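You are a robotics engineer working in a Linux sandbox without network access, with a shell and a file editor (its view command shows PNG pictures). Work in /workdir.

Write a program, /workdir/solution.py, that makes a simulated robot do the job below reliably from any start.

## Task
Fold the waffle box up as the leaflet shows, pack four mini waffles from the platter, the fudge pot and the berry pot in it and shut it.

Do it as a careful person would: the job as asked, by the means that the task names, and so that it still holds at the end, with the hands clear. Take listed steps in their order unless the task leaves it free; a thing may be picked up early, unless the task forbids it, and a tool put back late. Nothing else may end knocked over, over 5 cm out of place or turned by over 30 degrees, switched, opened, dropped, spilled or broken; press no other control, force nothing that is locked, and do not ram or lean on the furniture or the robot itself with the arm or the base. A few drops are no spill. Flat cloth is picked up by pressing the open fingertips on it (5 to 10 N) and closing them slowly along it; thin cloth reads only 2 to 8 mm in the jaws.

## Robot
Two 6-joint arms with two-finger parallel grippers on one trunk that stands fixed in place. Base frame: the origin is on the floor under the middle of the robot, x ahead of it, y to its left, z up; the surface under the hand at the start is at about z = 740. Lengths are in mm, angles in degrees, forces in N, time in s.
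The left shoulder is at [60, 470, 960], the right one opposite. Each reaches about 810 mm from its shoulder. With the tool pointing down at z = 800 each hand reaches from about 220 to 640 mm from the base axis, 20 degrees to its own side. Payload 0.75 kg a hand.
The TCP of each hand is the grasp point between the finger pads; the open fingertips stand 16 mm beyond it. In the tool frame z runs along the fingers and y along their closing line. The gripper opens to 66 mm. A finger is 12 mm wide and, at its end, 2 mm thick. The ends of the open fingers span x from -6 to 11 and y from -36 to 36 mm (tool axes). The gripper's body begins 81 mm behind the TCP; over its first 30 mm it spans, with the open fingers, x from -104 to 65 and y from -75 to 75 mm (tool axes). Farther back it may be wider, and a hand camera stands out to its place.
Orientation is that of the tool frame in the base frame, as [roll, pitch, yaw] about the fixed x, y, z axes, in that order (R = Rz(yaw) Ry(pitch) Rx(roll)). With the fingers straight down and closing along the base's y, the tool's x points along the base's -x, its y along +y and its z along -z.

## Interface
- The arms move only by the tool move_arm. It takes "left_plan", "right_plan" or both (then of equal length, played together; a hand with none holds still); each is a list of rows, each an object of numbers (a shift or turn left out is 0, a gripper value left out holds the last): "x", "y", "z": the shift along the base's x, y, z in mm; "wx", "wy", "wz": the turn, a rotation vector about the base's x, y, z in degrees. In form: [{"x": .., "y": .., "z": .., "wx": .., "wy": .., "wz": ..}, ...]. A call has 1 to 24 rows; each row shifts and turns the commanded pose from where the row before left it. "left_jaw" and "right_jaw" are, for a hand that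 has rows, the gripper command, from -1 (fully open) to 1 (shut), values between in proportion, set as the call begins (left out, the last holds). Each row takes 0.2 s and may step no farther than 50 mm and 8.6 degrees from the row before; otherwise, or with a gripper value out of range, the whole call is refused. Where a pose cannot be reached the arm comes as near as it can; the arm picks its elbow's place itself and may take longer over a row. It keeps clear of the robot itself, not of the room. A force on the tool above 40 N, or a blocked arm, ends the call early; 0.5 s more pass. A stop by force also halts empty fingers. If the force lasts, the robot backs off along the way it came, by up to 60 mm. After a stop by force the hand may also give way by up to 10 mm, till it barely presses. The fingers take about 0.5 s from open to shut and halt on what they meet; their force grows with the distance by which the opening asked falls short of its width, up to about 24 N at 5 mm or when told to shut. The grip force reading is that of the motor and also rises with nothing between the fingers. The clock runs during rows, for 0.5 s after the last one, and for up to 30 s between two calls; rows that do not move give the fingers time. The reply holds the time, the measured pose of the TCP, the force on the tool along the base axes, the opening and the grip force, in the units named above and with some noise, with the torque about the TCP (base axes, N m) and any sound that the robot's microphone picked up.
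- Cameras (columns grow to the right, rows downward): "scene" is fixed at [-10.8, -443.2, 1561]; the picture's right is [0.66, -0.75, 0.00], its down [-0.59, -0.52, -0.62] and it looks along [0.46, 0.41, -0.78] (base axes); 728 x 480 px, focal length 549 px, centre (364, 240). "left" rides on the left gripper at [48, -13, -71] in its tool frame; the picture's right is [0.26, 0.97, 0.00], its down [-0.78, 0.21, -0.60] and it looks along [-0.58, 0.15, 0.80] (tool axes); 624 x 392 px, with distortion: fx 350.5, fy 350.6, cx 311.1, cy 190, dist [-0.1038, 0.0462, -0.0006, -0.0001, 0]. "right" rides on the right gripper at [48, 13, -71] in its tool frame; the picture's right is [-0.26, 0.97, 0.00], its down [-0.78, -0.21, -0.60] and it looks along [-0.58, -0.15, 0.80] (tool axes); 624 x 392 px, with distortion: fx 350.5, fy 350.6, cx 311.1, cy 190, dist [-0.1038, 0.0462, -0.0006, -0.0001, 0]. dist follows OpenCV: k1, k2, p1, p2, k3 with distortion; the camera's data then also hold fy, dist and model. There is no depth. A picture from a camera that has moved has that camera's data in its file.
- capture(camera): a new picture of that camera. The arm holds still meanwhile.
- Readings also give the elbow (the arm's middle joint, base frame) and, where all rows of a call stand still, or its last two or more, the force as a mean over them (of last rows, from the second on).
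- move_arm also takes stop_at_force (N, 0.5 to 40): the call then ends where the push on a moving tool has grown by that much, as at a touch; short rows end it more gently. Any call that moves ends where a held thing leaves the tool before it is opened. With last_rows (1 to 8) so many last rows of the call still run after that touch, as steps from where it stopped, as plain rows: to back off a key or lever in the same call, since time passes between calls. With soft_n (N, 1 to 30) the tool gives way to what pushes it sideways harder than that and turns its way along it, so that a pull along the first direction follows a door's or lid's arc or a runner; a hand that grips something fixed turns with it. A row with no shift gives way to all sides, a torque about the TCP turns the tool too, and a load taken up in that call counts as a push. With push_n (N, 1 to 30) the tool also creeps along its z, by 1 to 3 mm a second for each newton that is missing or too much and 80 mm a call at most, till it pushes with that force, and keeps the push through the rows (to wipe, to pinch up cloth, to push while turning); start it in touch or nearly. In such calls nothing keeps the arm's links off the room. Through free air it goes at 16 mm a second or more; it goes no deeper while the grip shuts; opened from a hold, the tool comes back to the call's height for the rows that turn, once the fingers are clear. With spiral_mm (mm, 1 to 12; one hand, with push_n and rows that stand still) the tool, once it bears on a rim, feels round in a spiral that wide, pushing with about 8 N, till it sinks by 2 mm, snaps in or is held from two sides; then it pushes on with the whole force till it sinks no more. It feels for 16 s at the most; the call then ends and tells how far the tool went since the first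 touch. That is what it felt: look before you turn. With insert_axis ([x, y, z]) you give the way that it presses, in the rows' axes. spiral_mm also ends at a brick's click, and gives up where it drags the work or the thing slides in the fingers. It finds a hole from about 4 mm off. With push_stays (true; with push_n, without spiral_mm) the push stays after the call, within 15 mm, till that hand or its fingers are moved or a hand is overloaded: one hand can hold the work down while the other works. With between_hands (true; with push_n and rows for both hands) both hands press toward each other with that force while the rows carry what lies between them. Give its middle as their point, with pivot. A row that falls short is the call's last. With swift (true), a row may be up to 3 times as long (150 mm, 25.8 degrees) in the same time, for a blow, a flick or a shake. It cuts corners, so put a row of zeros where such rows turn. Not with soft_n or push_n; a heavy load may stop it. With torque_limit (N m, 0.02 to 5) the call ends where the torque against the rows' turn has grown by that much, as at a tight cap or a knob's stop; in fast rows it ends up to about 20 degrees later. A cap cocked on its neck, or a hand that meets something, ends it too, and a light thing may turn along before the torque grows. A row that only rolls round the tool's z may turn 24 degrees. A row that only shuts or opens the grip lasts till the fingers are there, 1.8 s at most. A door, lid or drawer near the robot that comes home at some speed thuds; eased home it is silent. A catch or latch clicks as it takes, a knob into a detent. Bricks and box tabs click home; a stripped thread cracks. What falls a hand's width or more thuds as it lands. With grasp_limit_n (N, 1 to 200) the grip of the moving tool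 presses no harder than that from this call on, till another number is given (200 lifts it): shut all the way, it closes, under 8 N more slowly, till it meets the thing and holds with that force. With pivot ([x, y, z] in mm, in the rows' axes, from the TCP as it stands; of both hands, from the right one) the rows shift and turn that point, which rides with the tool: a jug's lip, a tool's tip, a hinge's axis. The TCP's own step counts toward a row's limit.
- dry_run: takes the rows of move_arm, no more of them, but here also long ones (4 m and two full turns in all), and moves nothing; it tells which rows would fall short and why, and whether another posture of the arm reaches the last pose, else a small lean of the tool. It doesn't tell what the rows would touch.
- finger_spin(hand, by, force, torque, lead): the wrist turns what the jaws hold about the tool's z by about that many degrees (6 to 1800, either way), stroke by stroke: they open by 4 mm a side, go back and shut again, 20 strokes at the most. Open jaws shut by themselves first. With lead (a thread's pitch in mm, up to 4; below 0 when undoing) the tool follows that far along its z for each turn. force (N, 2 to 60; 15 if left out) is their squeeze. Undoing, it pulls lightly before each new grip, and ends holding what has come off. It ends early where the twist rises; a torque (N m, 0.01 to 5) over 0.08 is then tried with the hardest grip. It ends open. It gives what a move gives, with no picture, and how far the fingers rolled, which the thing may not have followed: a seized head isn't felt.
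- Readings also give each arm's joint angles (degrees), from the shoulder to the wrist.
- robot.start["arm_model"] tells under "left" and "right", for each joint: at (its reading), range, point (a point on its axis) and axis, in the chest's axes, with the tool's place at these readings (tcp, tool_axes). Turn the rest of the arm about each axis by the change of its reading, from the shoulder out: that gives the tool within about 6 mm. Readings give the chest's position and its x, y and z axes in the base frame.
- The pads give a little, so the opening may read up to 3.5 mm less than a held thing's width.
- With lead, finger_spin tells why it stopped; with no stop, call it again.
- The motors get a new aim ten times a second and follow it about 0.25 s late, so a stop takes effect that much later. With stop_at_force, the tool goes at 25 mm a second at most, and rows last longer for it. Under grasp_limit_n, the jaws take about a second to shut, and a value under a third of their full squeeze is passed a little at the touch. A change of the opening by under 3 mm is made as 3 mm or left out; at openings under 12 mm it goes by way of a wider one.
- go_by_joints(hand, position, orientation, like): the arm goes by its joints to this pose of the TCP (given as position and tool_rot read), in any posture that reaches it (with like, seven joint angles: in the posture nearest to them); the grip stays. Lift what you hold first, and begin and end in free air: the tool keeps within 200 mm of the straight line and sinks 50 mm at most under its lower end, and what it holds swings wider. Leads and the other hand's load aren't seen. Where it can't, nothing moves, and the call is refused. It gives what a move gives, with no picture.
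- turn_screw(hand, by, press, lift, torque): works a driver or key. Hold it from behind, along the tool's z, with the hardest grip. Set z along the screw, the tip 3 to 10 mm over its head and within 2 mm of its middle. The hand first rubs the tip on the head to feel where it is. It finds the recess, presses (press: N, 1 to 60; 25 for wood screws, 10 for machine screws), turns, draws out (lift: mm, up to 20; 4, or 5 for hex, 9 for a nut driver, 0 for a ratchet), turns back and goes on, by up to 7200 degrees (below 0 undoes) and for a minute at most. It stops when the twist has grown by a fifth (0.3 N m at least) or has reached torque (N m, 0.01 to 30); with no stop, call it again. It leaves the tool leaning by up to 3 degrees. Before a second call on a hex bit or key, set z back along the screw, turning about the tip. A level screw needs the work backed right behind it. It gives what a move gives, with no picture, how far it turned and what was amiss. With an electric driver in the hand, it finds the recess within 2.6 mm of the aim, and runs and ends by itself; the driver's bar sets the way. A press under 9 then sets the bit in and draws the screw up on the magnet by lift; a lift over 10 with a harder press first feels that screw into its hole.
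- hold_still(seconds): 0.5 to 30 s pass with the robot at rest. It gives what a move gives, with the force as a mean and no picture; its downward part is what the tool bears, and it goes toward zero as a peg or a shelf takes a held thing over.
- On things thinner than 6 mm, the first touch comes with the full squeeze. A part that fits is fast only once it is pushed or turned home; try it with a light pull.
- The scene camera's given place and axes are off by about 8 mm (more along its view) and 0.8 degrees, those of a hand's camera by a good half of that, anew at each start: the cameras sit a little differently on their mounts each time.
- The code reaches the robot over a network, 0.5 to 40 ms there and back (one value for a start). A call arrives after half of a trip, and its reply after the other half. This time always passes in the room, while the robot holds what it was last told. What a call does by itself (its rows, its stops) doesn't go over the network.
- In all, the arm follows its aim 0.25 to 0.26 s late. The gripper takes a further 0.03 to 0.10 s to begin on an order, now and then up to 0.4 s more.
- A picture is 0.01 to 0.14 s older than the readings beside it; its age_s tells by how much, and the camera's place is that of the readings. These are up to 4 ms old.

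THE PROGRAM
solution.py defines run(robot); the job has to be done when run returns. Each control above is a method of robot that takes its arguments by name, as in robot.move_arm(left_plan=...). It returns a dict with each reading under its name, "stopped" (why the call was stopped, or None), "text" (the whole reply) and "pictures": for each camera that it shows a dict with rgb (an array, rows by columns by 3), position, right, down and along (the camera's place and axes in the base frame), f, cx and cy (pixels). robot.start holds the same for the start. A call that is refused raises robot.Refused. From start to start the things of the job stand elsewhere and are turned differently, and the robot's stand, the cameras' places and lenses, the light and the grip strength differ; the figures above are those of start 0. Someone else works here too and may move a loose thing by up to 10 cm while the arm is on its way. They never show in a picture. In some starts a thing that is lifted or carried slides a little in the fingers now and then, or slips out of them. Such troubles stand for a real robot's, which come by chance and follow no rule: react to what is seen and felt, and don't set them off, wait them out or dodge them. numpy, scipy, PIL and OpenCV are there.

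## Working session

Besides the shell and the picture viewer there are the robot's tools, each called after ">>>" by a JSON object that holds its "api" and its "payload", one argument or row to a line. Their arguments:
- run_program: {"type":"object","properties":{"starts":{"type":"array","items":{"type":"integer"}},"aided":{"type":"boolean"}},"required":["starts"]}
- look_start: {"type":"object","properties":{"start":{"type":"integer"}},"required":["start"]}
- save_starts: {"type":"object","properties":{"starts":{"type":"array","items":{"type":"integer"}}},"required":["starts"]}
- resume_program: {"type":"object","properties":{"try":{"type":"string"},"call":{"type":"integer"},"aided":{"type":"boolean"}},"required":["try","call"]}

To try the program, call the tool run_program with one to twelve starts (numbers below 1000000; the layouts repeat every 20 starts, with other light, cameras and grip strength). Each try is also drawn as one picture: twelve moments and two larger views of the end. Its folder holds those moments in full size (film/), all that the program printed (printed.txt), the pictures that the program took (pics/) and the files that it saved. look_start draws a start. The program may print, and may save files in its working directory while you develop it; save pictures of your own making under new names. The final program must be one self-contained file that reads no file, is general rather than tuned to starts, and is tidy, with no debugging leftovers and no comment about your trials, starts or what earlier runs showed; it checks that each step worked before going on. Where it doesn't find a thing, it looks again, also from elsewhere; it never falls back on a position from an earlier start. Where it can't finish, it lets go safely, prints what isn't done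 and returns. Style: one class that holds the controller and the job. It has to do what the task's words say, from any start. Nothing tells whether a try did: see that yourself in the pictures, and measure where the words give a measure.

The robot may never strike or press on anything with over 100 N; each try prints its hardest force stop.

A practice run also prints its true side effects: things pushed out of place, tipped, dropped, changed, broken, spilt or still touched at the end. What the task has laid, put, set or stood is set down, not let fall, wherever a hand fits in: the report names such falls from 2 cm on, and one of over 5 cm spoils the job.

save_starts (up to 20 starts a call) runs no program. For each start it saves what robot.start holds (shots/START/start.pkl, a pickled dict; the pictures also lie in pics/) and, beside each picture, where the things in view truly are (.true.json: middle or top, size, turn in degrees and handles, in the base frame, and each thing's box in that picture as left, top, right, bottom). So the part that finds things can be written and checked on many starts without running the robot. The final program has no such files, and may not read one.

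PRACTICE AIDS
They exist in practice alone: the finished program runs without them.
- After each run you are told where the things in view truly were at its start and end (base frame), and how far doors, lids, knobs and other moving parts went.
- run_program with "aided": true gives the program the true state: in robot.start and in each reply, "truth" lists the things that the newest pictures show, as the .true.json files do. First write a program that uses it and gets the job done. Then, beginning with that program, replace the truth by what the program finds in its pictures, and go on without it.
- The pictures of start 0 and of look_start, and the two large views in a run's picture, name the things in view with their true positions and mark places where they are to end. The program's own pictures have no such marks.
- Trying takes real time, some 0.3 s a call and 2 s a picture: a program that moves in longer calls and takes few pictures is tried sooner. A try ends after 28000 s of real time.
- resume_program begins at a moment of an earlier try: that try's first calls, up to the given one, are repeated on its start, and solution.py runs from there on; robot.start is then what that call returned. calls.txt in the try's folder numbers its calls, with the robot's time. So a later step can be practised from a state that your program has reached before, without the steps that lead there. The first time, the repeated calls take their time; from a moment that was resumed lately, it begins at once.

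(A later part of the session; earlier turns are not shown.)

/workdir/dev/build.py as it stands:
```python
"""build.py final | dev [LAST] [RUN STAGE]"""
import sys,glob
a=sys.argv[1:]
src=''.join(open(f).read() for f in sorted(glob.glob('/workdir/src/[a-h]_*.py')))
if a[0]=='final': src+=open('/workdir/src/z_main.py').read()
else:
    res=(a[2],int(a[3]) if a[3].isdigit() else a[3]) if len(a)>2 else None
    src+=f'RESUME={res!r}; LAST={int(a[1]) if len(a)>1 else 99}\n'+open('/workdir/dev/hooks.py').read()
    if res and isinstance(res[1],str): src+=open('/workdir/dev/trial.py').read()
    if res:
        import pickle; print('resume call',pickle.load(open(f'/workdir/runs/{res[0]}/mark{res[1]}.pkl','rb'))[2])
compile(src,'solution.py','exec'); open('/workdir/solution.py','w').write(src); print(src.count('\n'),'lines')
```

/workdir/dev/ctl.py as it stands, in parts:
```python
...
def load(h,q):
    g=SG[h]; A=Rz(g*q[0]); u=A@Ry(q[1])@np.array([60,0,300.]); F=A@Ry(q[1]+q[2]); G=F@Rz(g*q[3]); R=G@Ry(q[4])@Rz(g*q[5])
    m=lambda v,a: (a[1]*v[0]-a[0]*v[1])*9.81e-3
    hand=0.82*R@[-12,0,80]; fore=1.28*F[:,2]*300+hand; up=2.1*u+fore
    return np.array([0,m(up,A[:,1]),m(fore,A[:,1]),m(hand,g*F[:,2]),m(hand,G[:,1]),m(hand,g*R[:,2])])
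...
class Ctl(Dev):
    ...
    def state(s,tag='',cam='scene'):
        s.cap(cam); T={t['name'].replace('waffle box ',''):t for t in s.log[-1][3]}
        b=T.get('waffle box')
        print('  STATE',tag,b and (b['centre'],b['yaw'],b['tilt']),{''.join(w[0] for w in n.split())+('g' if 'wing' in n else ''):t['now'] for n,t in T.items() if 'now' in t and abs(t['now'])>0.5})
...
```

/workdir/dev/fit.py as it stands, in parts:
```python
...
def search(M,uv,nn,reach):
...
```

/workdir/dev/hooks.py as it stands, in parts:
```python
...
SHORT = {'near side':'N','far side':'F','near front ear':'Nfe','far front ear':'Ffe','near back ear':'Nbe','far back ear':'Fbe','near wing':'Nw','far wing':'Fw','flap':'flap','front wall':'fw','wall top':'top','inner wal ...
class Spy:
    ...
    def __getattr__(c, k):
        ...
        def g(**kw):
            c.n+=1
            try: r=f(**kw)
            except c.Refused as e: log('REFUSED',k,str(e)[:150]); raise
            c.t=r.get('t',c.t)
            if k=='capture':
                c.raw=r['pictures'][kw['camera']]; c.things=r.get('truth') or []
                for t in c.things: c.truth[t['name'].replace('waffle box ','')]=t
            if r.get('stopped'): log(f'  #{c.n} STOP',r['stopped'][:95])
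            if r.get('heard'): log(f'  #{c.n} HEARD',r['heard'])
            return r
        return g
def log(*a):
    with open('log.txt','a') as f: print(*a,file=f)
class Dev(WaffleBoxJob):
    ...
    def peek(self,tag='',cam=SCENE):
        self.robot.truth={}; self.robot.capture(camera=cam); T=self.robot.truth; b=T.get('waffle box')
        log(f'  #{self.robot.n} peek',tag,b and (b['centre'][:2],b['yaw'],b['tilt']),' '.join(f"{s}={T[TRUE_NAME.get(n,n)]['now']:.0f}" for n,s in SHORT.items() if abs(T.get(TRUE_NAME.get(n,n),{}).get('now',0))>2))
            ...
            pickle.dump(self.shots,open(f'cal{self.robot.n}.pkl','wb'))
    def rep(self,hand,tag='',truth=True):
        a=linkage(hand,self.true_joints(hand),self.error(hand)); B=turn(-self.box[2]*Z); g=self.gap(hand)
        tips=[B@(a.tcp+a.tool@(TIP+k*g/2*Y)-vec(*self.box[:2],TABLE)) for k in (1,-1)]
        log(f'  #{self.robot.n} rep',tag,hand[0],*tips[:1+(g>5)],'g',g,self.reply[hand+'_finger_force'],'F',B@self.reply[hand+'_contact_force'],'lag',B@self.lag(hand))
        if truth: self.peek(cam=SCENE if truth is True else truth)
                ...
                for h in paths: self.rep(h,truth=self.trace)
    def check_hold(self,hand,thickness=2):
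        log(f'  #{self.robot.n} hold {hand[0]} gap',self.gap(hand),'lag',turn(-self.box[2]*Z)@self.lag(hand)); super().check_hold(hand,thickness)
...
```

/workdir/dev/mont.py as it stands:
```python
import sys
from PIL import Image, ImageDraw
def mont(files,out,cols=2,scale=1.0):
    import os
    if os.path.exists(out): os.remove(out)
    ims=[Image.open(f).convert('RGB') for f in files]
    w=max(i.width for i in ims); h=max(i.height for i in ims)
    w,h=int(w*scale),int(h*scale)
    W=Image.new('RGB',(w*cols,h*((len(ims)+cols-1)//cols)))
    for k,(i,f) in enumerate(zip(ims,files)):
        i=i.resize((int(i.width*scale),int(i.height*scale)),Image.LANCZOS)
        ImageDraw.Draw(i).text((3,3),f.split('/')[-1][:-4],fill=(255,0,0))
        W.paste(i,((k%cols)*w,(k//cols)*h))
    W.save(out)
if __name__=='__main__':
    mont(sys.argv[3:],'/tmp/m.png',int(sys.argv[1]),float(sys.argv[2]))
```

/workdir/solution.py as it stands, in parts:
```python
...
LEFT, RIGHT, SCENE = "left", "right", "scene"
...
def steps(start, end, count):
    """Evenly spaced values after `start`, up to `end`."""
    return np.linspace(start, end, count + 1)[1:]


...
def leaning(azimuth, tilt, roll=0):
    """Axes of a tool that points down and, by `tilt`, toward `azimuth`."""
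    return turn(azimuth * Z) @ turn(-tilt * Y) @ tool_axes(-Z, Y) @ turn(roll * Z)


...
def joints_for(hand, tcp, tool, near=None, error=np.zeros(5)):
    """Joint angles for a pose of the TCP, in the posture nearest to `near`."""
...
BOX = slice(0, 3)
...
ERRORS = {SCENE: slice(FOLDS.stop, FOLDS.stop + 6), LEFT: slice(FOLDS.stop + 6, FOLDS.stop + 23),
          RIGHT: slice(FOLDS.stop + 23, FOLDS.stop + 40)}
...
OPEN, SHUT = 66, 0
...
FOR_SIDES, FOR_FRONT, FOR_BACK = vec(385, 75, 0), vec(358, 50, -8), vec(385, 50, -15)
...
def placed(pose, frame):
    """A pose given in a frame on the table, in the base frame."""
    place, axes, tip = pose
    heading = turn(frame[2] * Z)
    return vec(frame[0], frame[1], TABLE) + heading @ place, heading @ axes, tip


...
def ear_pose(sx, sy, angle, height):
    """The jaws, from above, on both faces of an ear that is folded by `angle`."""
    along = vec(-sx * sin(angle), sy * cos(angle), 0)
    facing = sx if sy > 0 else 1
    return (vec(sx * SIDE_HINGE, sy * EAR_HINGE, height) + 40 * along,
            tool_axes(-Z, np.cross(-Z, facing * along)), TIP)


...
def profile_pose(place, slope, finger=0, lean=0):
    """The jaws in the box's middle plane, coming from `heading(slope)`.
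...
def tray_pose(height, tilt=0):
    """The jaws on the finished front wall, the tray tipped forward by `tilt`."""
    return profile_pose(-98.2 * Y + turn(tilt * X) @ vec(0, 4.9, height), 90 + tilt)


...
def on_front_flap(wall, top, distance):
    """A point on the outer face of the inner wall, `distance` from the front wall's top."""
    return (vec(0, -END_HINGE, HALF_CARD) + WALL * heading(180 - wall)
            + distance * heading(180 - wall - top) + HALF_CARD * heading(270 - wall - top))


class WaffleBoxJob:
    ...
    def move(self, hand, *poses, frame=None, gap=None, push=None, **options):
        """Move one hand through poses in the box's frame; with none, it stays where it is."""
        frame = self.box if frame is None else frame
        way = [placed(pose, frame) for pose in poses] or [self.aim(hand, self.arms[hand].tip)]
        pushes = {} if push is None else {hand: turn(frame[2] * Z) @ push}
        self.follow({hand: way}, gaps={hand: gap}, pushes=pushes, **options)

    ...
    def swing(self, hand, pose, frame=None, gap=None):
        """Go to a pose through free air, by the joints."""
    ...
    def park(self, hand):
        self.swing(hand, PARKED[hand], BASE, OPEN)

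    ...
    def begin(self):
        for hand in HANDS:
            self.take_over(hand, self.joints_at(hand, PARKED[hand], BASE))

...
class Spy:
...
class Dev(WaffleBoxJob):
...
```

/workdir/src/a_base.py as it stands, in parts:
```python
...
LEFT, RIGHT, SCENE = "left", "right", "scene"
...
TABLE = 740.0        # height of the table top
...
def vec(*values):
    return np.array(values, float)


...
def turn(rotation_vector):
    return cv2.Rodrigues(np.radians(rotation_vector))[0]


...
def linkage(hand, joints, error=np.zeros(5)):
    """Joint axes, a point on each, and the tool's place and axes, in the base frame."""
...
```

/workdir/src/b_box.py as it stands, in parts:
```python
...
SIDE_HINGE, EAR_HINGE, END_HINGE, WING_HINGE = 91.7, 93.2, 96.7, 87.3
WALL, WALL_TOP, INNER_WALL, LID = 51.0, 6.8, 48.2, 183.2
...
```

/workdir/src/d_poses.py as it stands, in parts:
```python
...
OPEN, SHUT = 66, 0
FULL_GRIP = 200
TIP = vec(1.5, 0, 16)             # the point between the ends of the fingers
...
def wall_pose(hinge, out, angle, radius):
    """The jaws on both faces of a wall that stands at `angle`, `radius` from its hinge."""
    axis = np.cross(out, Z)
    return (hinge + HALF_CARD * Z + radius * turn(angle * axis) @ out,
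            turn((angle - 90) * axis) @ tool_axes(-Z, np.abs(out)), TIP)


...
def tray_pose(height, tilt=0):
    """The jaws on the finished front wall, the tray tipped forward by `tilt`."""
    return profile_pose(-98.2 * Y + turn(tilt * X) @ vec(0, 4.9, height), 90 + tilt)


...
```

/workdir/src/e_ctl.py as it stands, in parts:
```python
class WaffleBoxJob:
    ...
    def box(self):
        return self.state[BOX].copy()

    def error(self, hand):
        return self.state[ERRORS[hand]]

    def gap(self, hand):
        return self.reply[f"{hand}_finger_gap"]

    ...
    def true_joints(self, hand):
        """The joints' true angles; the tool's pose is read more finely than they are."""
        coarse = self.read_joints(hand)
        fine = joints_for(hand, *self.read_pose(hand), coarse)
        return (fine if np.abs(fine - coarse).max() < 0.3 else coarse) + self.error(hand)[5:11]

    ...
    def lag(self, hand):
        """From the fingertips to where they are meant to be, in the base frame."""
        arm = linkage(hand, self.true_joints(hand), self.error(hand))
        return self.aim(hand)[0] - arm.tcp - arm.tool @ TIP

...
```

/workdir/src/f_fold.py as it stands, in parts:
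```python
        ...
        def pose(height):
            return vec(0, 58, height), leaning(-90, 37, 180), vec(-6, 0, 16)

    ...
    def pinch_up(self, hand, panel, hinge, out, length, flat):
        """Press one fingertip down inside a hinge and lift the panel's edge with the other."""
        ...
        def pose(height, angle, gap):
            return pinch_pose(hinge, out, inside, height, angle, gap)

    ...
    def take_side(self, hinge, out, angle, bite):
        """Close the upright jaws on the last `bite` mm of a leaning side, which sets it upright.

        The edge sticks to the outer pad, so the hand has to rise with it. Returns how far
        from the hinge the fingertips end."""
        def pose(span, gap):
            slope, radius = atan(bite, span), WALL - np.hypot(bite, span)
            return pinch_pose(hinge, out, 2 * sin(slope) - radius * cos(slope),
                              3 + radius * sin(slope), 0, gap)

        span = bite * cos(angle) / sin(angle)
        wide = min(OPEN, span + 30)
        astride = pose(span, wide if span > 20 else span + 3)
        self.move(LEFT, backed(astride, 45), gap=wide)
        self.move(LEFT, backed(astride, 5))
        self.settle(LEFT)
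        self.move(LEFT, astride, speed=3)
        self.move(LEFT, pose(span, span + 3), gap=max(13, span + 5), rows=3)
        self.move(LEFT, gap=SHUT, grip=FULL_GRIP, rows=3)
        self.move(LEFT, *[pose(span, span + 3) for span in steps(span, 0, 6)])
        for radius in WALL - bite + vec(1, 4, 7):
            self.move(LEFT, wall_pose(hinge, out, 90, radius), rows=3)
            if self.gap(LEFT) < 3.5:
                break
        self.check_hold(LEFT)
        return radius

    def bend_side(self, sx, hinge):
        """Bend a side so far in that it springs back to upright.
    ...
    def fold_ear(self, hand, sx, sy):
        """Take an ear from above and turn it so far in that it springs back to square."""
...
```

```bash
cd /workdir; cat runs/089_start7/log.txt | cut -c1-150; for s in 12 13 0; do echo "--- $s"; tail -7 runs/089_start$s/log.txt | cut -c1-200; done
```

```text
== 0 #2 t4 finding the blank
  cal d(6.1 -2.7 0.5|0) [ 0.4 -0.4 -0.6 -0.3  0.1 -0.5  0.1  0.1  1.9 -1.8  2.1 -6.8  4.1  9.8  0.5  0.1 -0.1] [-0.2  0.2  0.2 -0.2 -0.   0.5 -0.   0.
== 1 #35 t65 folding the sides up
  #38 t71 look  (445 23 20) d(6.0 -2.4 0.4|0) 192:4
  #48 t86 look l (391 75 3) d(6.0 -3.1 0.1|0) 250:5
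  #51 t90 look  (391 75 3) d(5.9 -3.1 0.1|0) 154:4
  #61 t102 look l (387 75 2) d(5.6 -3.2 -0.4|0) 249:3
  #64 t104 look l (386 75 2) d(5.3 -3.0 -0.4|0) 226:7
  #73 t117 look l (386 75 2) d(5.2 -3.2 -0.3|0) N=10/11 201:5
  #87 t143 look l (393 73 2) d(5.1 -3.6 -0.1|0) N=27/26 209:3
  #100 t168 look l (402 72 2) d(5.9 -2.7 0.3|0) N=41/40 225:3
  #111 hold l gap 1.9 lag [-1.2  1.  -0.7]
  #113 hold l gap 1.9 lag [-1.  -2.6  3.4]
  #119 t203 look l (386 77 0) d(6.1 -3.4 0.4|0) N=79/79 279:6
  #129 hold l gap 1.7 lag [-0.9 -0.3  0.4]
  #131 hold l gap 2.5 lag [ 0.5 -0.3 -2. ]
  #137 t255 look l (387 74 0) d(5.7 -2.6 0.2|0) N=86/85 Nfe=-6/-6 Nbe=-7/-7 279:11
  #140 t258 look l (387 74 0) d(5.9 -2.9 0.3|0) 262:12
  #153 t273 look l (386 74 1) d(5.7 -3.5 -0.5|0) F=8/6 261:10
  #167 t299 look l (383 76 1) d(5.7 -3.4 0.3|0) F=26/29 226:14
  #178 hold l gap 1.9 lag [-4.3 -0.3 -3.4]
  #180 hold l gap 1.7 lag [-2.6 -2.2 -2.2]
  #186 t334 look l (364 51 -8) d(5.3 -3.1 -0.1|0) F=81/81 196:5
  #196 hold l gap 1.7 lag [-1.1 -0.7  0.5]
  #198 hold l gap 2.5 lag [-3.3 -0.2 -1.9]
  #204 t386 look l (360 50 -8) d(5.7 -3.1 -0.0|0) F=86/85 Ffe=-9/-7 Fbe=-9/-7 176:4
== 2 #204 t386 folding the front ears in
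  #208 t394 look l (360 50 -8) d(5.9 -3.3 0.1|0) 157:1
  #214 t400 look r (360 50 -8) d(6.1 -3.4 0.2|0) 165:2
  #218 hold r gap 1.9 lag [ 0.9 -1.5 -1.2]
  #220 hold r gap 1.7 lag [ 1.3 -0.3 -1.1]
  #227 t453 look r (360 50 -8) d(5.7 -2.8 0.3|0) 182:3
  #233 hold r gap 1.7 lag [-0.  -3.1 -1.3]
  #235 hold r gap 1.9 lag [ 1.5  0.8 -1.6]
== 3 #239 t504 raising the front wall
  #243 t510 look r (360 50 -8) d(5.6 -4.0 0.3|0) Ffe=88/87 173:3
  #255 t526 look r (360 50 -8) d(5.7 -4.0 0.3|0) Nfe=88/87 172:4
  #269 t551 look r (360 50 -8) d(5.7 -4.1 0.3|0) top=5/17 in=12/0 171:5
  #283 t578 look r (360 50 -8) d(5.8 -3.6 0.5|0) top=6/18 in=14/0 175:3
  #297 t604 look r (360 51 -8) d(6.0 -3.2 0.4|0) top=9/29 in=22/0 172:4
  #312 t638 look r (360 49 -7) d(5.8 -4.9 0.7|0) fw=52/54 top=40/53 in=23/11 250:6
== 4 #312 t638 rolling the inner wall over
  #351 HEARD click, click
== 5 #355 t698 folding the back ears in
  #358 t701 look r (361 51 -7) d(6.1 -3.0 -0.4|0) N=89/87 fw=90/90 top=85/90 in=94/89 169:9
  #364 hold r gap 8.4 lag [0.8 1.  0.8]
  #368 t711 look l (359 50 -8) d(3.8 -3.4 -0.7|0) top=86/90 in=95/89 160:5
  #374 hold l gap 1.7 lag [-0.7 -0.3 -0. ]
  #376 hold l gap 1.7 lag [-1.9 -0.1 -0.4]
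  #383 t765 look l (360 50 -8) d(4.7 -3.2 -0.6|0) Nbe=88/87 top=86/90 in=95/89 138:6
  #389 hold l gap 1.9 lag [ 0.1  0.1 -0.4]
  #391 hold l gap 1.7 lag [-1.1 -0.7 -0.4]
== 6 #395 t816 raising the back wall
  #400 t821 look l (386 51 -15) d(5.2 -3.2 0.5|0) N=90/85 F=91/90 Fbe=89/87 top=86/90 in=95/89 333:7
  #410 hold l gap 1.7 lag [-1.3 -0.2 -0. ]
  #413 hold l gap 1.7 lag [-2.4 -3.1  0.7]
  #419 t877 look l (387 49 -15) d(4.4 -4.1 0.4|0) N=90/85 in=94/89 266:24
== 7 #419 t877 folding the wings in
  #422 t879 look l (387 50 -15) d(4.4 -3.1 0.4|0) N=90/85 in=94/89 286:22
  #426 hold l gap 1.7 lag [ 0.8  0.3 -1. ]
  #429 hold l gap 2.1 lag [-0.9 -1.9  1.3]
  #436 t933 look l (387 49 -15) d(4.1 -4.3 0.0|0) N=90/84 flap=-3/-1 in=94/89 304:13
  #440 t937 look l (356 56 5) d(5.1 -3.7 -0.1|0) N=90/85 in=94/89 bw=35/34 179:6
  #445 t945 look l (354 56 5) d(2.5 -4.2 -0.1|0) N=90/85 Fw=0/10 in=94/89 124:7
  #451 hold l gap 1.7 lag [0.7 0.3 1.5]
  #454 hold l gap 2.7 lag [-3.6 -3.2  2.9]
  #461 t1000 look l (354 55 5) d(4.3 -3.5 0.2|0) N=90/85 in=94/89 234:6
== 8 #461 t1000 folding the flap in
  #465 hold l gap 1.7 lag [ 0.2  0.  -0.9]
  #467 hold l gap 1.7 lag [-2.1  0.7  0.5]
  #473 t1037 look  (353 56 5) d(2.6 -2.9 0.2|0) N=90/85 F=90/86 flap=61/60 in=94/89 141:7
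== 9 #473 end
  #474 peek end ([350.0, 59.0], 5.0, 0) N=90 F=90 Ffe=90 Fbe=88 flap=61 fw=90 top=87 in=94
--- 12
  #74 t122 look l (384 76 -1) d(-5.4 3.1 -0.3|0) 252:3
  #77 t124 look l (383 76 -1) d(-5.5 3.0 -0.3|0) 235:4
  #90 t140 look l (384 75 -1) d(-5.1 3.0 -0.4|0) N=10/11 213:3
  #101 t164 look l (391 72 -1) d(-5.3 3.4 0.3|0) N=28/29 214:3
  #110 STOP stopped in row 1 (left hand): the force on the tool passed its limit at 40 N (the readings are 
run:1296 attempt:1208 fold_sides:1040 fold_side:1011 bend_side:988 take_side:972 move:696 follow:689 play:1274 play:667 RuntimeError('stopped in row 1 (left hand): the force on the tool passed its lim
  #113 peek end ([404.0, 67.0], 1.0, 0) N=29
--- 13
  #61 t102 look l (385 76 -1) d(-0.8 -3.5 0.0|0) 258:3
  #64 t104 look l (385 76 -1) d(-0.9 -3.3 -0.0|0) 237:5
  #77 t120 look l (385 75 -1) d(-0.6 -3.0 -0.8|0) N=9/11 213:4
  #91 t146 look l (390 73 -1) d(-1.1 -3.2 -0.8|0) N=22/21 214:3
  #100 STOP stopped in row 24 (left hand): the force on the tool passed its limit at 40 N (the readings are
run:1296 attempt:1208 fold_sides:1040 fold_side:1008 crease:923 pinch_up:943 move:696 follow:689 play:1274 play:667 RuntimeError('stopped in row 24 (left hand): the force on the tool passed its limit 
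  #103 peek end ([392.0, 76.0], 0.0, 0) N=45
--- 0
== 5 #349 t699 folding the back ears in
  #352 t703 look r (361 53 -7) d(2.0 -1.9 -0.3|0) N=89/86 F=89/86 fw=90/90 top=85/90 in=94/89 121:4
  #357 hold r gap 8.5 lag [ 0.2 -0.3 -0.1]
  #361 t711 look l (361 53 -7) d(1.7 -1.9 -0.2|0) top=86/90 in=95/89 129:3
  #367 hold l gap 2.0 lag [-0.9  1.2  0.3]
run:1296 attempt:1208 fold_back_ears:1118 fold_ear:1029 move:696 follow:689 play:1274 play:667 RuntimeError('a move fell short')
  #372 peek end ([359.0, 55.0], -7.0, 0) N=90 F=89 Nbe=139 Fbe=-8 fw=90 top=86 in=95
```

```bash
cd /workdir; python3 - <<'E'
s=open('dev/hooks.py').read()
s=s.replace("""def log(*a):
    with open('log.txt','a') as f: print(*a,file=f)""","""def log(*a,to=('log.txt','trace.txt')):
    for n in to:
        with open(n,'a') as f: print(*a,file=f)""")
a=s.index("    def rep("); b=s.index("    def check_hold(")
s=s[:a]+'''    def rep(self,hand,tag=''):
        a=linkage(hand,self.true_joints(hand),self.error(hand)); B=turn(-self.box[2]*Z); g=self.gap(hand)
        tips=[B@(a.tcp+a.tool@(TIP+k*g/2*Y)-vec(*self.box[:2],TABLE)) for k in (1,-1)]
        I=lambda v,f='%.1f':','.join(f%x for x in v)
        log(f'    #{self.robot.n}',tag,hand[0],*map(I,tips[:1+(g>9)]),'g',g,'%.0f'%self.reply[hand+'_finger_force'],'F',I(B@self.reply[hand+'_contact_force'],'%.0f'),'lag',I(B@self.lag(hand),'%.0f'),to=['trace.txt'])
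    def play(self,paths,*a,**k):
        try: return super().play(paths,*a,**k)
        finally:
            f=[f for f in traceback.extract_stack() if f.name not in('play','follow','move','swing','shift','clamp','settle')][-1]
            for h in paths: self.rep(h,f'{f.name}:{f.lineno}')
            if getattr(self,'trace',None): self.peek(cam=SCENE if self.trace is True else self.trace)
'''+s[b:]
s=s.replace("""            if r.get('heard')""","""            if 'out of reach' in r.get('text',''): log(f'  #{c.n} SHORT',[l[:300] for l in r['text'].splitlines() if 'out of reach' in l])
            if r.get('heard')""")
s=s.replace("r['stopped'][:95]","r['stopped'][:80]").replace("repr(e)","repr(e)[:90]")
open('dev/hooks.py','w').write(s)
E
for s in 3 9 0; do echo "--- $s"; sed -n '/== 3/,/== 5/p' runs/089_start$s/log.txt | cut -c1-120; done; grep -h " N=[0-9]\+/\| F=[0-9]\+/" runs/089_start{3,9,0}/log.txt | grep -o "[NF]=[0-9]*/[0-9]*" | tr '\n' ' '
cat > dev/trial.py <<'E'
def trial(job):
    job.fold_ear(LEFT,-1,1)
E
python3 dev/build.py dev 4 089_start0 n361
```

```text
--- 3
== 3 #245 t515 raising the front wall
  #249 t522 look r (359 54 -8) d(-0.2 0.7 -0.1|0) 188:4
  #262 t537 look r (359 54 -8) d(-0.1 0.9 -0.1|0) Nfe=87/87 Ffe=88/87 189:4
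  #275 t563 look r (359 54 -8) d(0.9 0.7 -0.0|0) top=12/11 188:4
  #288 t588 look r (359 54 -8) d(0.9 -0.3 -0.0|0) top=21/20 189:4
  #302 t615 look r (359 54 -8) d(1.0 0.4 -0.0|0) top=28/29 188:3
  #317 t650 look r (359 55 -8) d(0.7 1.2 -0.1|0) fw=49/49 top=56/50 in=2/11 253:6
== 4 #317 t650 rolling the inner wall over
  #342 HEARD click, click
== 5 #354 t705 folding the back ears in
--- 9
== 3 #270 t562 raising the front wall
  #274 t568 look r (360 51 -7) d(1.0 -2.6 -0.3|0) 261:3
  #287 t584 look r (360 51 -7) d(1.0 -2.8 -0.2|0) Nfe=88/87 Ffe=88/87 268:3
  #298 t609 look r (360 51 -7) d(1.0 -3.2 -0.2|0) top=13/12 265:5
  #312 t635 look r (360 51 -7) d(1.1 -2.9 -0.2|0) top=21/20 263:5
  #326 t661 look r (360 51 -7) d(1.1 -2.6 -0.2|0) top=29/29 266:4
  #341 t696 look r (361 53 -7) d(1.6 -0.6 -0.3|0) fw=52/50 top=56/51 in=2/11 300:10
== 4 #341 t696 rolling the inner wall over
  #355 STOP stopped in row 3 (right hand): the held thing left the tool; the commanded pose is now the meas
  #371 HEARD click, click
== 5 #384 t758 folding the back ears in
--- 0
== 3 #252 t536 raising the front wall
  #256 t542 look r (360 51 -8) d(0.7 -2.5 0.4|0) Ffe=88/87 160:1
  #267 t556 look r (360 52 -8) d(0.9 -2.2 0.5|0) Nfe=88/87 165:1
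  #281 t582 look r (360 52 -7) d(1.1 -2.3 0.5|0) top=12/12 167:1
  #294 t608 look r (360 52 -7) d(1.0 -2.3 0.5|0) top=20/20 169:2
  #309 t642 look r (361 53 -7) d(1.6 -2.3 0.7|0) fw=52/52 top=54/51 in=2/11 193:5
== 4 #309 t642 rolling the inner wall over
  #345 HEARD click, click
== 5 #349 t699 folding the back ears in
N=10/10 N=28/27 N=80/80 N=86/86 F=9/9 F=25/24 F=38/38 F=80/80 F=86/86 N=89/88 F=89/89 N=92/89 N=91/86 N=91/86 N=91/86 N=91/86 N=22/20 N=26/26 N=42/42 N=79/79 N=86/86 F=9/11 F=25/26 F=38/38 F=80/79 F=86/85 N=89/86 F=89/88 N=91/86 N=91/86 N=91/86 N=91/86 N=91/86 N=91/86 N=91/86 N=91/86 N=91/86 N=10/9 N=23/23 N=39/39 N=79/80 N=86/85 F=7/8 F=25/26 F=39/39 F=80/80 F=86/86 N=89/86 F=89/86 resume call 361
1305 lines
```

```bash
cd /workdir; python3 dev/mont.py 2 1 runs/089_start0/film/11_*.png runs/089_start7/film/11_*.png
```

```text
(no output)
```

View /tmp/m.png

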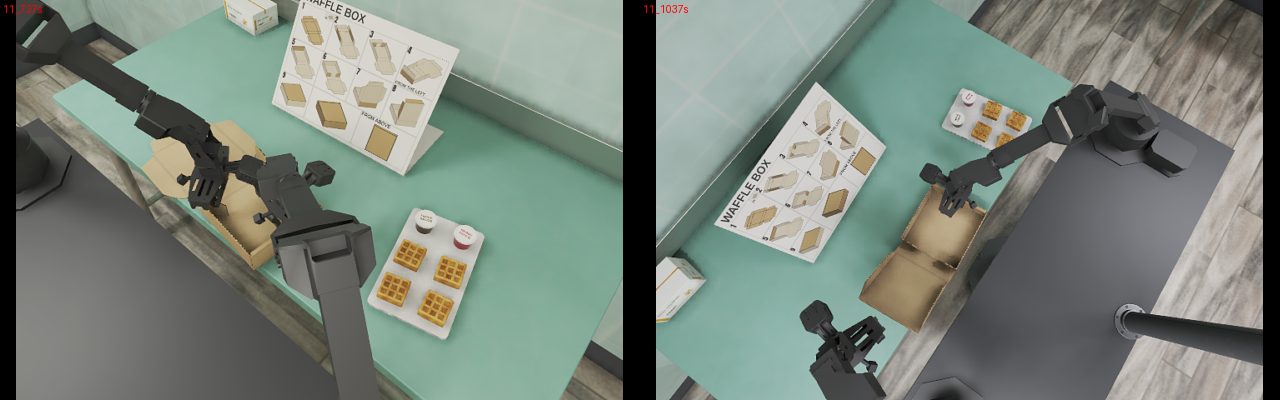

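```bash
cd /workdir; cat > dev/v2.py <<'E'
from off import *
d=pickle.load(open('/workdir/runs/089_start0/markn361.pkl','rb'))[0]; st=d['state']
print(st[ERRORS[LEFT]], d['arms'][RIGHT].aim)
for a in (-7,45,90,120,139,147):
    p,ax,tip=placed(ear_pose(-1,1,a,33),st[BOX]); j=joints_for(LEFT,p-ax@tip,ax,None,st[ERRORS[LEFT]]); print(a,j,(p+ax@(vec(-104,0,-100)-tip)),p)
s=pickle.load(open('/workdir/shots/0/start.pkl','rb'))
print([j['range'] for j in s['arm_model']['left']['joints']] if 'joints' in s['arm_model']['left'] else s['arm_model']['left'])
E
cd dev; python3 v2.py; cd ..; cat > /tmp/tail.py <<'E'
RESUME=None
def run(robot):
    job=Dev(Spy(robot)); job.told={}; job.shots=[]
    job.state=pickle.load(open('/workdir/runs/089_start0/markn361.pkl','rb'))[0]['state']
    job.begin()
    for right in (False,True):
        if right: job.swing(RIGHT,tray_pose(25+30),gap=10)
        job.swing(LEFT,ear_pose(-1,1,0,33+30),gap=2)
        try: job.move(LEFT,*[ear_pose(-1,1,a,33+30) for a in steps(0,160,13)]); log('ok',right)
        except RuntimeError as e: log(right,e,job.true_joints(LEFT))
E
python3 dev/build.py dev 0; cat /tmp/tail.py >> solution.py
```

```text
[-0.28  1.03  0.95 -0.11 -0.85 -1.25  0.74  0.36  3.92 -0.7  -1.02  0.16  0.03 -4.56 -0.03  0.14  0.03] [56.   46.19 72.5  -0.75 61.31 63.66]
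-7 [ 50.81  21.15 120.18   0.93  39.3  139.88] [281.92 302.55 889.  ] [281.54 197.05 773.  ]
45 [ 48.55  25.43 112.24   0.82  42.98  85.74] [396.38 246.21 889.  ] [313.01 181.56 773.  ]
90 [ 50.49  29.23 105.01   0.8   46.39  42.73] [425.75 138.8  889.  ] [321.08 152.03 773.  ]
120 [ 53.05  30.66 102.24   0.82  47.71  15.28] [397.28  69.07 889.  ] [313.26 132.86 773.  ]
139 [ 54.88  30.88 101.78   0.85  47.93  -1.9 ] [362.33  36.13 889.  ] [303.65 123.81 773.  ]
147 [ 55.65  30.8  101.91   0.86  47.87  -9.13] [344.71  26.04 889.  ] [298.8  121.03 773.  ]
{'at': [56.63, 38.34, 0.0, 48.65, 0.14, 94.05, 56.28], 'range': [[-175.0, 175.0], [-104.0, 70.0], [0.0, 0.0], [2.0, 178.0], [-175.0, 175.0], [-105.0, 126.0], [-175.0, 175.0]], 'point': [[60.0, 470.0, -48.0], [60.0, 470.0, 0.0], [60.0, 470.0, 0.0], [188.0, 275.6, 198.4], [297.9, 108.8, 208.9], [352.8, 25.4, 214.1], [351.6, 26.8, 109.4]], 'axis': [[0.0, 0.0, -1.0], [0.8351, 0.55, 0.0], [0.0, 0.0, 0.0], [0.8351, 0.55, 0.0], [-0.5493, 0.834, -0.0525], [0.8352, 0.5499, -0.0025], [0.0121, -0.0138, 0.9998]], 'slides': [False, False, False, False, False, False, False], 'tcp': [350.5, 28.1, 14.4], 'tool_axes': [[-0.9999, 0.0053, 0.0114], [0.0055, 0.9999, 0.0137], [-0.0113, 0.0138, -0.9998]]}
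1303 lines
```

>>> {"api": "run_program", "payload": {
  "starts": [0],
  "aided": true
}}

```text
start 0: the program crashed; ended at 21 s after 9 calls; force stops 0; side effects: none; picture: runs/090_start0/film.png
truly, at the start (base frame, mm): waffle box middle [478.0, 57.0, 741.0], turned 1.0 degrees; mini waffle middle [482.0, -252.0, 758.0], turned -79.0 degrees; waffle box inside top [478.0, 59.0, 743.0], turned 1.0 degrees; mini waffle middle [417.0, -353.0, 758.0], turned -80.0 degrees; mini waffle middle [501.0, -334.0, 758.0], turned -74.0 degrees; mini waffle middle [398.0, -272.0, 758.0], turned -75.0 degrees; fudge pot middle [566.0, -233.0, 764.0], turned -68.0 degrees; berry pot middle [585.0, -315.0, 764.0], turned -88.0 degrees; waffle box left side middle [361.0, 55.0, 741.0], turned to 0.0 degrees (shut 90.0, open 0.0); waffle box left front ear middle [363.0, -67.0, 741.0], turned to -0.0 degrees (shut 90.0, open 0.0); waffle box left back ear middle [359.0, 177.0, 741.0], turned to 0.0 degrees (shut 90.0, open 0.0); waffle box front wall middle [480.0, -65.0, 741.0], turned to -0.0 degrees (shut 90.0, open 0.0); waffle box wall top middle [480.0, -94.0, 741.0], turned to -0.0 degrees (shut 90.0, open 0.0); waffle box back wall middle [476.0, 179.0, 741.0], turned to -0.0 degrees (shut 90.0, open 0.0); waffle box inner wall middle [481.0, -123.0, 741.0], turned to 0.0 degrees (shut 90.0, open 0.0); platter middle [490.0, -293.0, 744.0], turned -77.0 degrees
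truly, at the end (base frame, mm): waffle box middle [478.0, 57.0, 741.0], turned 1.0 degrees; mini waffle middle [482.0, -252.0, 758.0], turned -79.0 degrees; waffle box inside top [478.0, 59.0, 743.0], turned 1.0 degrees; mini waffle middle [417.0, -353.0, 758.0], turned -80.0 degrees; mini waffle middle [501.0, -334.0, 758.0], turned -74.0 degrees; mini waffle middle [398.0, -272.0, 758.0], turned -75.0 degrees; fudge pot middle [566.0, -233.0, 764.0], turned -68.0 degrees; berry pot middle [585.0, -315.0, 764.0], turned -88.0 degrees; waffle box left front ear middle [363.0, -67.0, 741.0], turned to -0.0 degrees (shut 90.0, open 0.0); waffle box left side middle [361.0, 55.0, 741.0], turned to 0.0 degrees (shut 90.0, open 0.0); waffle box left back ear middle [359.0, 177.0, 741.0], turned to 0.0 degrees (shut 90.0, open 0.0); waffle box front wall middle [480.0, -65.0, 741.0], turned to -0.0 degrees (shut 90.0, open 0.0); waffle box wall top middle [480.0, -94.0, 741.0], turned to -0.0 degrees (shut 90.0, open 0.0); waffle box inner wall middle [481.0, -123.0, 741.0], turned to 0.0 degrees (shut 90.0, open 0.0); waffle box back wall middle [476.0, 179.0, 741.0], turned to -0.0 degrees (shut 90.0, open 0.0); waffle box left lid wing middle [367.0, 298.0, 741.0], turned to 0.0 degrees (shut 90.0, open 0.0)
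truly, parts that move: waffle box left side turns from 90 (shut) to 0 (open) degrees: 0 at the start, 0 to 0 on the way, 0 at the end; waffle box left front ear turns from 90 (shut) to 0 (open) degrees: -0 at the start, -0 to -0 on the way, -0 at the end; waffle box left back ear turns from 90 (shut) to 0 (open) degrees: 0 at the start, 0 to 0 on the way, 0 at the end; waffle box front wall turns from 90 (shut) to 0 (open) degrees: -0 at the start, -0 to -0 on the way, -0 at the end; waffle box wall top turns from 90 (shut) to 0 (open) degrees: -0 at the start, -0 to -0 on the way, -0 at the end; waffle box back wall turns from 90 (shut) to 0 (open) degrees: -0 at the start, -0 to -0 on the way, -0 at the end; waffle box inner wall turns from 90 (shut) to 0 (open) degrees: 0 at the start, 0 to 0 on the way, 0 at the end; waffle box left lid wing turns from 90 (shut) to 0 (open) degrees: 0 at the start, 0 to 0 on the way, 0 at the end
Traceback (most recent call last):
  File "solution.py", line 1311, in run
    job.swing(LEFT,ear_pose(-1,1,0,33+30),gap=2)
    ~~~~~~~~~^^^^^^^^^^^^^^^^^^^^^^^^^^^^^^^^^^^
  File "solution.py", line 710, in swing
    self.play({hand: [*steps(start, end, int(count) + 1), end]}, {hand: gap}, {hand: 0 * Z})
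    ~~~~~~~~~^^^^^^^^^^^^^^^^^^^^^^^^^^^^^^^^^^^^^^^^^^^^^^^^^^^^^^^^^^^^^^^^^^^^^^^^^^^^^^^
  File "solution.py", line 1276, in play
    try: return super().play(paths,*a,**k)
                ~~~~~~~~~~~~^^^^^^^^^^^^^^
  File "solution.py", line 667, in play
    raise RuntimeError(stop or "a move fell short")
RuntimeError: a move fell short
```

```bash
cd /workdir; cat runs/090_start0/log.txt
```

```text
ok False
  #7 SHORT ['left hand out of reach, approached as far as the arm can: row 1 (row 1: the arm would meet the other arm; short by 2.0 mm and 3.0 degrees)']
```

```bash
cd /workdir; cat > /tmp/tail.py <<'E'
RESUME=None
def run(robot):
    job=Dev(Spy(robot)); job.told={}; job.shots=[]
    job.state[BOX]=FOR_FRONT
    job.begin()
    def up(p,d=0*Z): return (p[0]+40*Z+d,*p[1:])
    def margin(tag,hand,pose,gap):
        away=Y if hand==LEFT else -Y
        job.swing(hand,up(pose,60*away),gap=gap)
        d=-5*turn(job.box[2]*Z)@away
        t=robot.dry_run(**{hand+'_plan':[dict(x=float(d[0]),y=float(d[1]),z=0.)]*24})['text']
        m=re.search(r'row (\d+)[^\n]{0,60}',t)
        log(tag,(int(m.group(1))*5-60,m.group(0)[:60]) if m else 'free')
    for x in (0,30,50):
        job.swing(LEFT,up(ear_pose(-1,1,90,33),100*Y),gap=2)
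        job.swing(RIGHT,up(tray_pose(25),x*X),gap=9)
        for sx in (-1,1):
            for a in (-7,110,130,147): margin(f'back x{x} {sx} {a}',LEFT,ear_pose(sx,1,a,33),2)
    job.park(RIGHT)
    job.swing(LEFT,up((vec(0, 58, 3), leaning(-90, 37, 180), vec(-6, 0, 16))),gap=OPEN)
    for sx in (-1,1):
        for a in (-7,110,147): margin(f'front {sx} {a}',RIGHT,ear_pose(sx,-1,a,33),2)
    margin('lift',RIGHT,profile_pose(on_front_flap(90,100,32),105,-33),OPEN)
    margin('lift',RIGHT,profile_pose(on_front_flap(89,44,32),125,-33),OPEN)
    margin('roll',RIGHT,profile_pose(vec(0,-51,52),100,25),51)
E
python3 dev/build.py dev 0; cat /tmp/tail.py >> solution.py
```

```text
1303 lines
```

>>> {"api": "run_program", "payload": {
  "starts": [0],
  "aided": true
}}

```text
start 0: the program ran to its end; ended at 101 s after 76 calls; force stops 0; side effects: none; picture: runs/091_start0/film.png
truly, at the start (base frame, mm): waffle box middle [478.0, 57.0, 741.0], turned 1.0 degrees; mini waffle middle [482.0, -252.0, 758.0], turned -79.0 degrees; waffle box inside top [478.0, 59.0, 743.0], turned 1.0 degrees; mini waffle middle [417.0, -353.0, 758.0], turned -80.0 degrees; mini waffle middle [501.0, -334.0, 758.0], turned -74.0 degrees; mini waffle middle [398.0, -272.0, 758.0], turned -75.0 degrees; fudge pot middle [566.0, -233.0, 764.0], turned -68.0 degrees; berry pot middle [585.0, -315.0, 764.0], turned -88.0 degrees; waffle box left side middle [361.0, 55.0, 741.0], turned to 0.0 degrees (shut 90.0, open 0.0); waffle box left front ear middle [363.0, -67.0, 741.0], turned to -0.0 degrees (shut 90.0, open 0.0); waffle box left back ear middle [359.0, 177.0, 741.0], turned to 0.0 degrees (shut 90.0, open 0.0); waffle box front wall middle [480.0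, -65.0, 741.0], turned to -0.0 degrees (shut 90.0, open 0.0); waffle box wall top middle [480.0, -94.0, 741.0], turned to -0.0 degrees (shut 90.0, open 0.0); waffle box back wall middle [476.0, 179.0, 741.0], turned to -0.0 degrees (shut 90.0, open 0.0); waffle box inner wall middle [481.0, -123.0, 741.0], turned to 0.0 degrees (shut 90.0, open 0.0); platter middle [490.0, -293.0, 744.0], turned -77.0 degrees
truly, at the end (base frame, mm): waffle box middle [478.0, 57.0, 741.0], turned 1.0 degrees; mini waffle middle [482.0, -252.0, 758.0], turned -79.0 degrees; waffle box inside top [478.0, 59.0, 743.0], turned 1.0 degrees; mini waffle middle [417.0, -353.0, 758.0], turned -80.0 degrees; mini waffle middle [501.0, -334.0, 758.0], turned -74.0 degrees; mini waffle middle [398.0, -272.0, 758.0], turned -75.0 degrees; fudge pot middle [566.0, -233.0, 764.0], turned -68.0 degrees; berry pot middle [585.0, -315.0, 764.0], turned -88.0 degrees; waffle box left back ear middle [359.0, 177.0, 741.0], turned to 0.0 degrees (shut 90.0, open 0.0); waffle box left side middle [361.0, 55.0, 741.0], turned to 0.0 degrees (shut 90.0, open 0.0); waffle box left front ear middle [363.0, -67.0, 741.0], turned to -0.0 degrees (shut 90.0, open 0.0); waffle box back wall middle [476.0, 179.0, 741.0], turned to -0.0 degrees (shut 90.0, open 0.0); waffle box wall top middle [480.0, -94.0, 741.0], turned to -0.0 degrees (shut 90.0, open 0.0); waffle box front wall middle [480.0, -65.0, 741.0], turned to -0.0 degrees (shut 90.0, open 0.0); waffle box inner wall middle [481.0, -123.0, 741.0], turned to 0.0 degrees (shut 90.0, open 0.0); waffle box left lid wing middle [367.0, 298.0, 741.0], turned to 0.0 degrees (shut 90.0, open 0.0)
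truly, parts that move: waffle box left side turns from 90 (shut) to 0 (open) degrees: 0 at the start, 0 to 0 on the way, 0 at the end; waffle box left front ear turns from 90 (shut) to 0 (open) degrees: -0 at the start, -0 to -0 on the way, -0 at the end; waffle box left back ear turns from 90 (shut) to 0 (open) degrees: 0 at the start, 0 to 0 on the way, 0 at the end; waffle box front wall turns from 90 (shut) to 0 (open) degrees: -0 at the start, -0 to -0 on the way, -0 at the end; waffle box wall top turns from 90 (shut) to 0 (open) degrees: -0 at the start, -0 to -0 on the way, -0 at the end; waffle box back wall turns from 90 (shut) to 0 (open) degrees: -0 at the start, -0 to -0 on the way, -0 at the end; waffle box inner wall turns from 90 (shut) to 0 (open) degrees: 0 at the start, 0 to 0 on the way, 0 at the end; waffle box left lid wing turns from 90 (shut) to 0 (open) degrees: 0 at the start, 0 to 0 on the way, 0 at the end
```

```bash
cd /workdir; cat runs/091_start0/log.txt
```

```text
back x0 -1 -7 free
back x0 -1 110 free
back x0 -1 130 (35, 'row 19, 20, 21, 22, 23, 24 (row 19: the arm would meet the o')
back x0 -1 147 (20, 'row 16, 17, 18, 19, 20, 21, 22, 23, 24 (row 16: the arm woul')
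back x0 1 -7 free
back x0 1 110 free
back x0 1 130 free
back x0 1 147 free
back x30 -1 -7 free
back x30 -1 110 free
back x30 -1 130 free
back x30 -1 147 free
back x30 1 -7 free
back x30 1 110 free
back x30 1 130 free
back x30 1 147 free
back x50 -1 -7 free
back x50 -1 110 free
back x50 -1 130 free
back x50 -1 147 free
back x50 1 -7 free
back x50 1 110 free
back x50 1 130 free
back x50 1 147 free
front -1 -7 free
front -1 110 free
front -1 147 free
front 1 -7 free
front 1 110 (60, 'row 24 (row 24: joint 2 at its end (1 is at the shoulder); s')
front 1 147 (35, 'row 19, 20, 21, 22, 23, 24 (row 19: joint 2 at its end (1 is')
lift free
lift free
roll free
```

```bash
cd /workdir; python3 - <<'E'
s=open('src/f_fold.py').read()
s=s.replace('''        self.move(LEFT, gap=SHUT, grip=FULL_GRIP, rows=3)
        self.move(LEFT, *[pose(span, span + 3) for span in steps(span, 0, 6)])
        for radius in WALL - bite + vec(1, 4, 7):
            self.move(LEFT, wall_pose(hinge, out, 90, radius), rows=3)
''','''        self.move(LEFT, gap=SHUT, grip=10, rows=5)
        self.move(LEFT, *[pose(span, span + 3) for span in steps(span, 0, 6)], rows=2)
        for radius in WALL - bite + vec(1, 4, 7):
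            self.move(LEFT, wall_pose(hinge, out, 90, radius), gap=SHUT, grip=FULL_GRIP, rows=3)
''')
open('src/f_fold.py','w').write(s)
s=open('src/d_poses.py').read()
s=s.replace('''    return profile_pose(-98.2 * Y + turn(tilt * X) @ vec(0, 4.9, height), 90 + tilt)''','''    return profile_pose(vec(28, -98.2, 0) + turn(tilt * X) @ vec(0, 4.9, height), 90 + tilt)''')
open('src/d_poses.py','w').write(s)
E
cat > dev/trial.py <<'E'
def trial(job):
    job.trace=None
    job.pinch_up(LEFT,'near side',vec(-SIDE_HINGE,70,0),-X,WALL,False)
    job.bend_side(-1,vec(-SIDE_HINGE,70,0))
E
python3 dev/build.py dev 4 089_start13 n91
```

```text
resume call 91
1307 lines
```

>>> {"api": "resume_program", "payload": {
  "try": "089_start13",
  "call": 91,
  "aided": true
}}

```text
start 13: the program ran to its end; ended at 210 s after 33 calls; force stops 0; side effects: none; picture: runs/092_start13/film.png
truly, at the start (base frame, mm): waffle box middle [448.0, 97.0, 741.0], turned -8.0 degrees; mini waffle middle [378.0, -224.0, 758.0], turned -106.0 degrees; waffle box inside top [449.0, 99.0, 743.0], turned -8.0 degrees; mini waffle middle [460.0, -250.0, 758.0], turned -110.0 degrees; mini waffle middle [352.0, -304.0, 758.0], turned -111.0 degrees; mini waffle middle [434.0, -330.0, 758.0], turned -105.0 degrees; fudge pot middle [542.0, -277.0, 764.0], turned -99.0 degrees; berry pot middle [516.0, -357.0, 764.0], turned -119.0 degrees; waffle box left front ear middle [316.0, -9.0, 741.0], turned to -0.0 degrees (shut 90.0, open 0.0); waffle box front wall middle [432.0, -24.0, 741.0], turned to -0.0 degrees (shut 90.0, open 0.0); waffle box wall top middle [429.0, -53.0, 741.0], turned to -0.0 degrees (shut 90.0, open 0.0); waffle box inner wall middle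 [425.0, -81.0, 741.0], turned to 0.0 degrees (shut 90.0, open 0.0); waffle box left side middle [332.0, 112.0, 741.0], turned to 0.0 degrees (shut 90.0, open 0.0); platter middle [446.0, -290.0, 744.0], turned -108.0 degrees; waffle box right front ear middle [548.0, -40.0, 741.0], turned to -0.0 degrees (shut 90.0, open 0.0); waffle box right side middle [565.0, 81.0, 741.0], turned to 0.0 degrees (shut 90.0, open 0.0)
truly, at the end (base frame, mm): waffle box middle [386.0, 76.0, 742.0], turned 0.0 degrees; mini waffle middle [378.0, -224.0, 758.0], turned -106.0 degrees; waffle box inside top [386.0, 78.0, 743.0], turned 0.0 degrees; mini waffle middle [460.0, -250.0, 758.0], turned -110.0 degrees; mini waffle middle [352.0, -304.0, 758.0], turned -111.0 degrees; mini waffle middle [434.0, -330.0, 758.0], turned -105.0 degrees; fudge pot middle [542.0, -277.0, 764.0], turned -99.0 degrees; berry pot middle [516.0, -357.0, 764.0], turned -119.0 degrees; waffle box left back ear middle [290.0, 197.0, 767.0], turned to -0.2 degrees (shut 90.0, open 0.0); waffle box left side middle [290.0, 75.0, 767.0], turned to 79.7 degrees (shut 90.0, open 0.0); waffle box back wall middle [386.0, 198.0, 742.0], turned to -0.0 degrees (shut 90.0, open 0.0); waffle box left lid wing middle [278.0, 318.0, 742.0], turned to 0.1 degrees (shut 90.0, open 0.0); waffle box left front ear middle [291.0, -47.0, 767.0], turned to -0.2 degrees (shut 90.0, open 0.0); waffle box lid middle [385.0, 315.0, 741.0], turned to 0.0 degrees (shut 90.0, open 0.0); waffle box front wall middle [387.0, -46.0, 742.0], turned to 0.1 degrees (shut 90.0, open 0.0); waffle box right back ear middle [503.0, 198.0, 742.0], turned to 0.2 degrees (shut 90.0, open 0.0)
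truly, parts that move: waffle box left front ear turns from 90 (shut) to 0 (open) degrees: -0 at the start, -0.2 to -0 on the way, -0.2 at the end; waffle box front wall turns from 90 (shut) to 0 (open) degrees: -0 at the start, -0 to 0.3 on the way, 0.1 at the end; waffle box wall top turns from 90 (shut) to 0 (open) degrees: -0 at the start, -0 to 0.1 on the way, 0.1 at the end; waffle box inner wall turns from 90 (shut) to 0 (open) degrees: 0 at the start, 0 to 0 on the way, 0 at the end; waffle box left side turns from 90 (shut) to 0 (open) degrees: 0 at the start, 0 to 134.3 on the way, 79.7 at the end; waffle box right front ear turns from 90 (shut) to 0 (open) degrees: -0 at the start, -0 to -0 on the way, -0 at the end; waffle box right side turns from 90 (shut) to 0 (open) degrees: 0 at the start, 0 to 1 on the way, 1 at the end; waffle box left lid wing turns from 90 (shut) to 0 (open) degrees: 0 at the start, 0 to 0.1 on the way, 0.1 at the end
```

```bash
cd /workdir; cat runs/092_start13/trace.txt | cut -c1-140
```

```text
    #92 pinch_up:936 l -86.7,67.3,10.8 -152.1,67.5,7.7 g 65.5 0 F 1,-1,2 lag 1,3,-2
    #93 pinch_up:937 l -87.5,69.3,8.1 -152.9,69.4,5.1 g 65.5 0 F 0,-1,3 lag 2,1,1
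    #94 pinch_up:937 l -88.1,71.8,8.2 -153.6,71.6,5.5 g 65.5 0 F -1,0,-2 lag 2,-2,1
    #95 pinch_up:937 l -85.8,70.1,9.4 -151.2,69.6,6.3 g 65.5 0 F -0,-1,-3 lag -0,0,-0
    #96 pinch_up:938 l -83.5,70.7,4.5 -148.9,70.3,1.3 g 65.5 0 F -1,1,2 lag -2,-0,-1
    #97 pinch_up:939 l -84.9,72.8,1.8 -150.7,72.3,-0.8 g 65.9 1 F 1,-2,18 lag -1,-3,1
    #98 pinch_up:941 l -87.5,73.0,1.9 -138.1,72.7,-0.2 g 50.6 12 F -4,4,22 lag 0,-3,1
    #99 pinch_up:943 l -91.3,72.9,4.6 -126.0,72.8,32.4 g 44.5 2 F -5,6,23 lag 3,-3,0
    #101 pinch_up:947 l -85.2,68.5,4.4 -128.2,68.4,29.4 g 49.7 0 F 1,-1,-3 lag -0,2,-0
    #102 pinch_up:949 l -84.7,66.2,47.3 -150.4,66.2,47.0 g 65.7 0 F 1,-2,-2 lag -1,4,-2
  #104 t172 look l (398 71 -0) d(-1.1 -3.4 -0.3|0) N=31/31 226:3
    #105 take_side:967 l -91.8,70.3,48.8 -157.5,70.7,48.6 g 65.7 0 F -2,3,1 lag 1,-0,-1
    #106 take_side:968 l -90.4,69.2,9.4 -156.1,69.1,9.2 g 65.7 0 F 1,-1,2 lag -0,1,-1
    #107 take_side:969 l -90.4,70.2,7.9 -156.1,69.7,7.8 g 65.7 0 F 1,-0,2 lag -0,0,0
    #108 take_side:970 l -90.5,71.2,3.3 -156.2,70.8,3.3 g 65.7 0 F 0,1,2 lag -0,-1,-0
    #109 take_side:971 l -91.2,71.2,2.0 -140.0,70.8,2.1 g 48.8 0 F -3,4,1 lag 2,-1,1
    #110 take_side:972 l -94.7,70.9,2.3 -136.1,70.7,2.5 g 41.4 9 F -2,2,7 lag 1,-1,1
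  #111 STOP stopped in row 4 (left hand): the held thing left the tool; the commanded pose i
    #114 take_side:973 l -85.5,69.8,26.4 -98.3,69.9,26.5 g 12.8 8 F -2,4,1 lag 1,0,1
    #115 take_side:975 l -86.7,70.0,27.0 g 3.2 19 F 3,-0,7 lag -3,-0,0
  #115 hold l gap 3.2 lag [-3.4 -0.   0.1]
    #116 carry:863 l -100.9,72.2,27.7 g 2.9 18 F 4,-5,-2 lag -3,2,-1
    #117 bend_side:994 l -71.4,70.1,19.4 g 2.3 16 F -3,2,7 lag -1,-0,-1
  #117 hold l gap 2.3 lag [-1.3 -0.1 -0.6]
    #119 bend_side:997 l -90.2,68.6,27.1 g 2.2 16 F 2,-3,-0 lag -1,1,0
    #120 bend_side:998 l -76.1,69.4,26.8 -106.1,69.4,25.7 g 30.1 0 F 3,-4,-2 lag -1,1,1
    #121 bend_side:999 l -73.6,72.0,91.2 -117.6,71.9,89.9 g 44.1 0 F 0,1,-2 lag 1,-2,1
  #123 t210 look l (386 73 -0) d(-0.4 -3.1 -0.2|0) N=80/80 287:7
  #124 peek end ([386.0, 76.0], 0.0, 0) N=80
```

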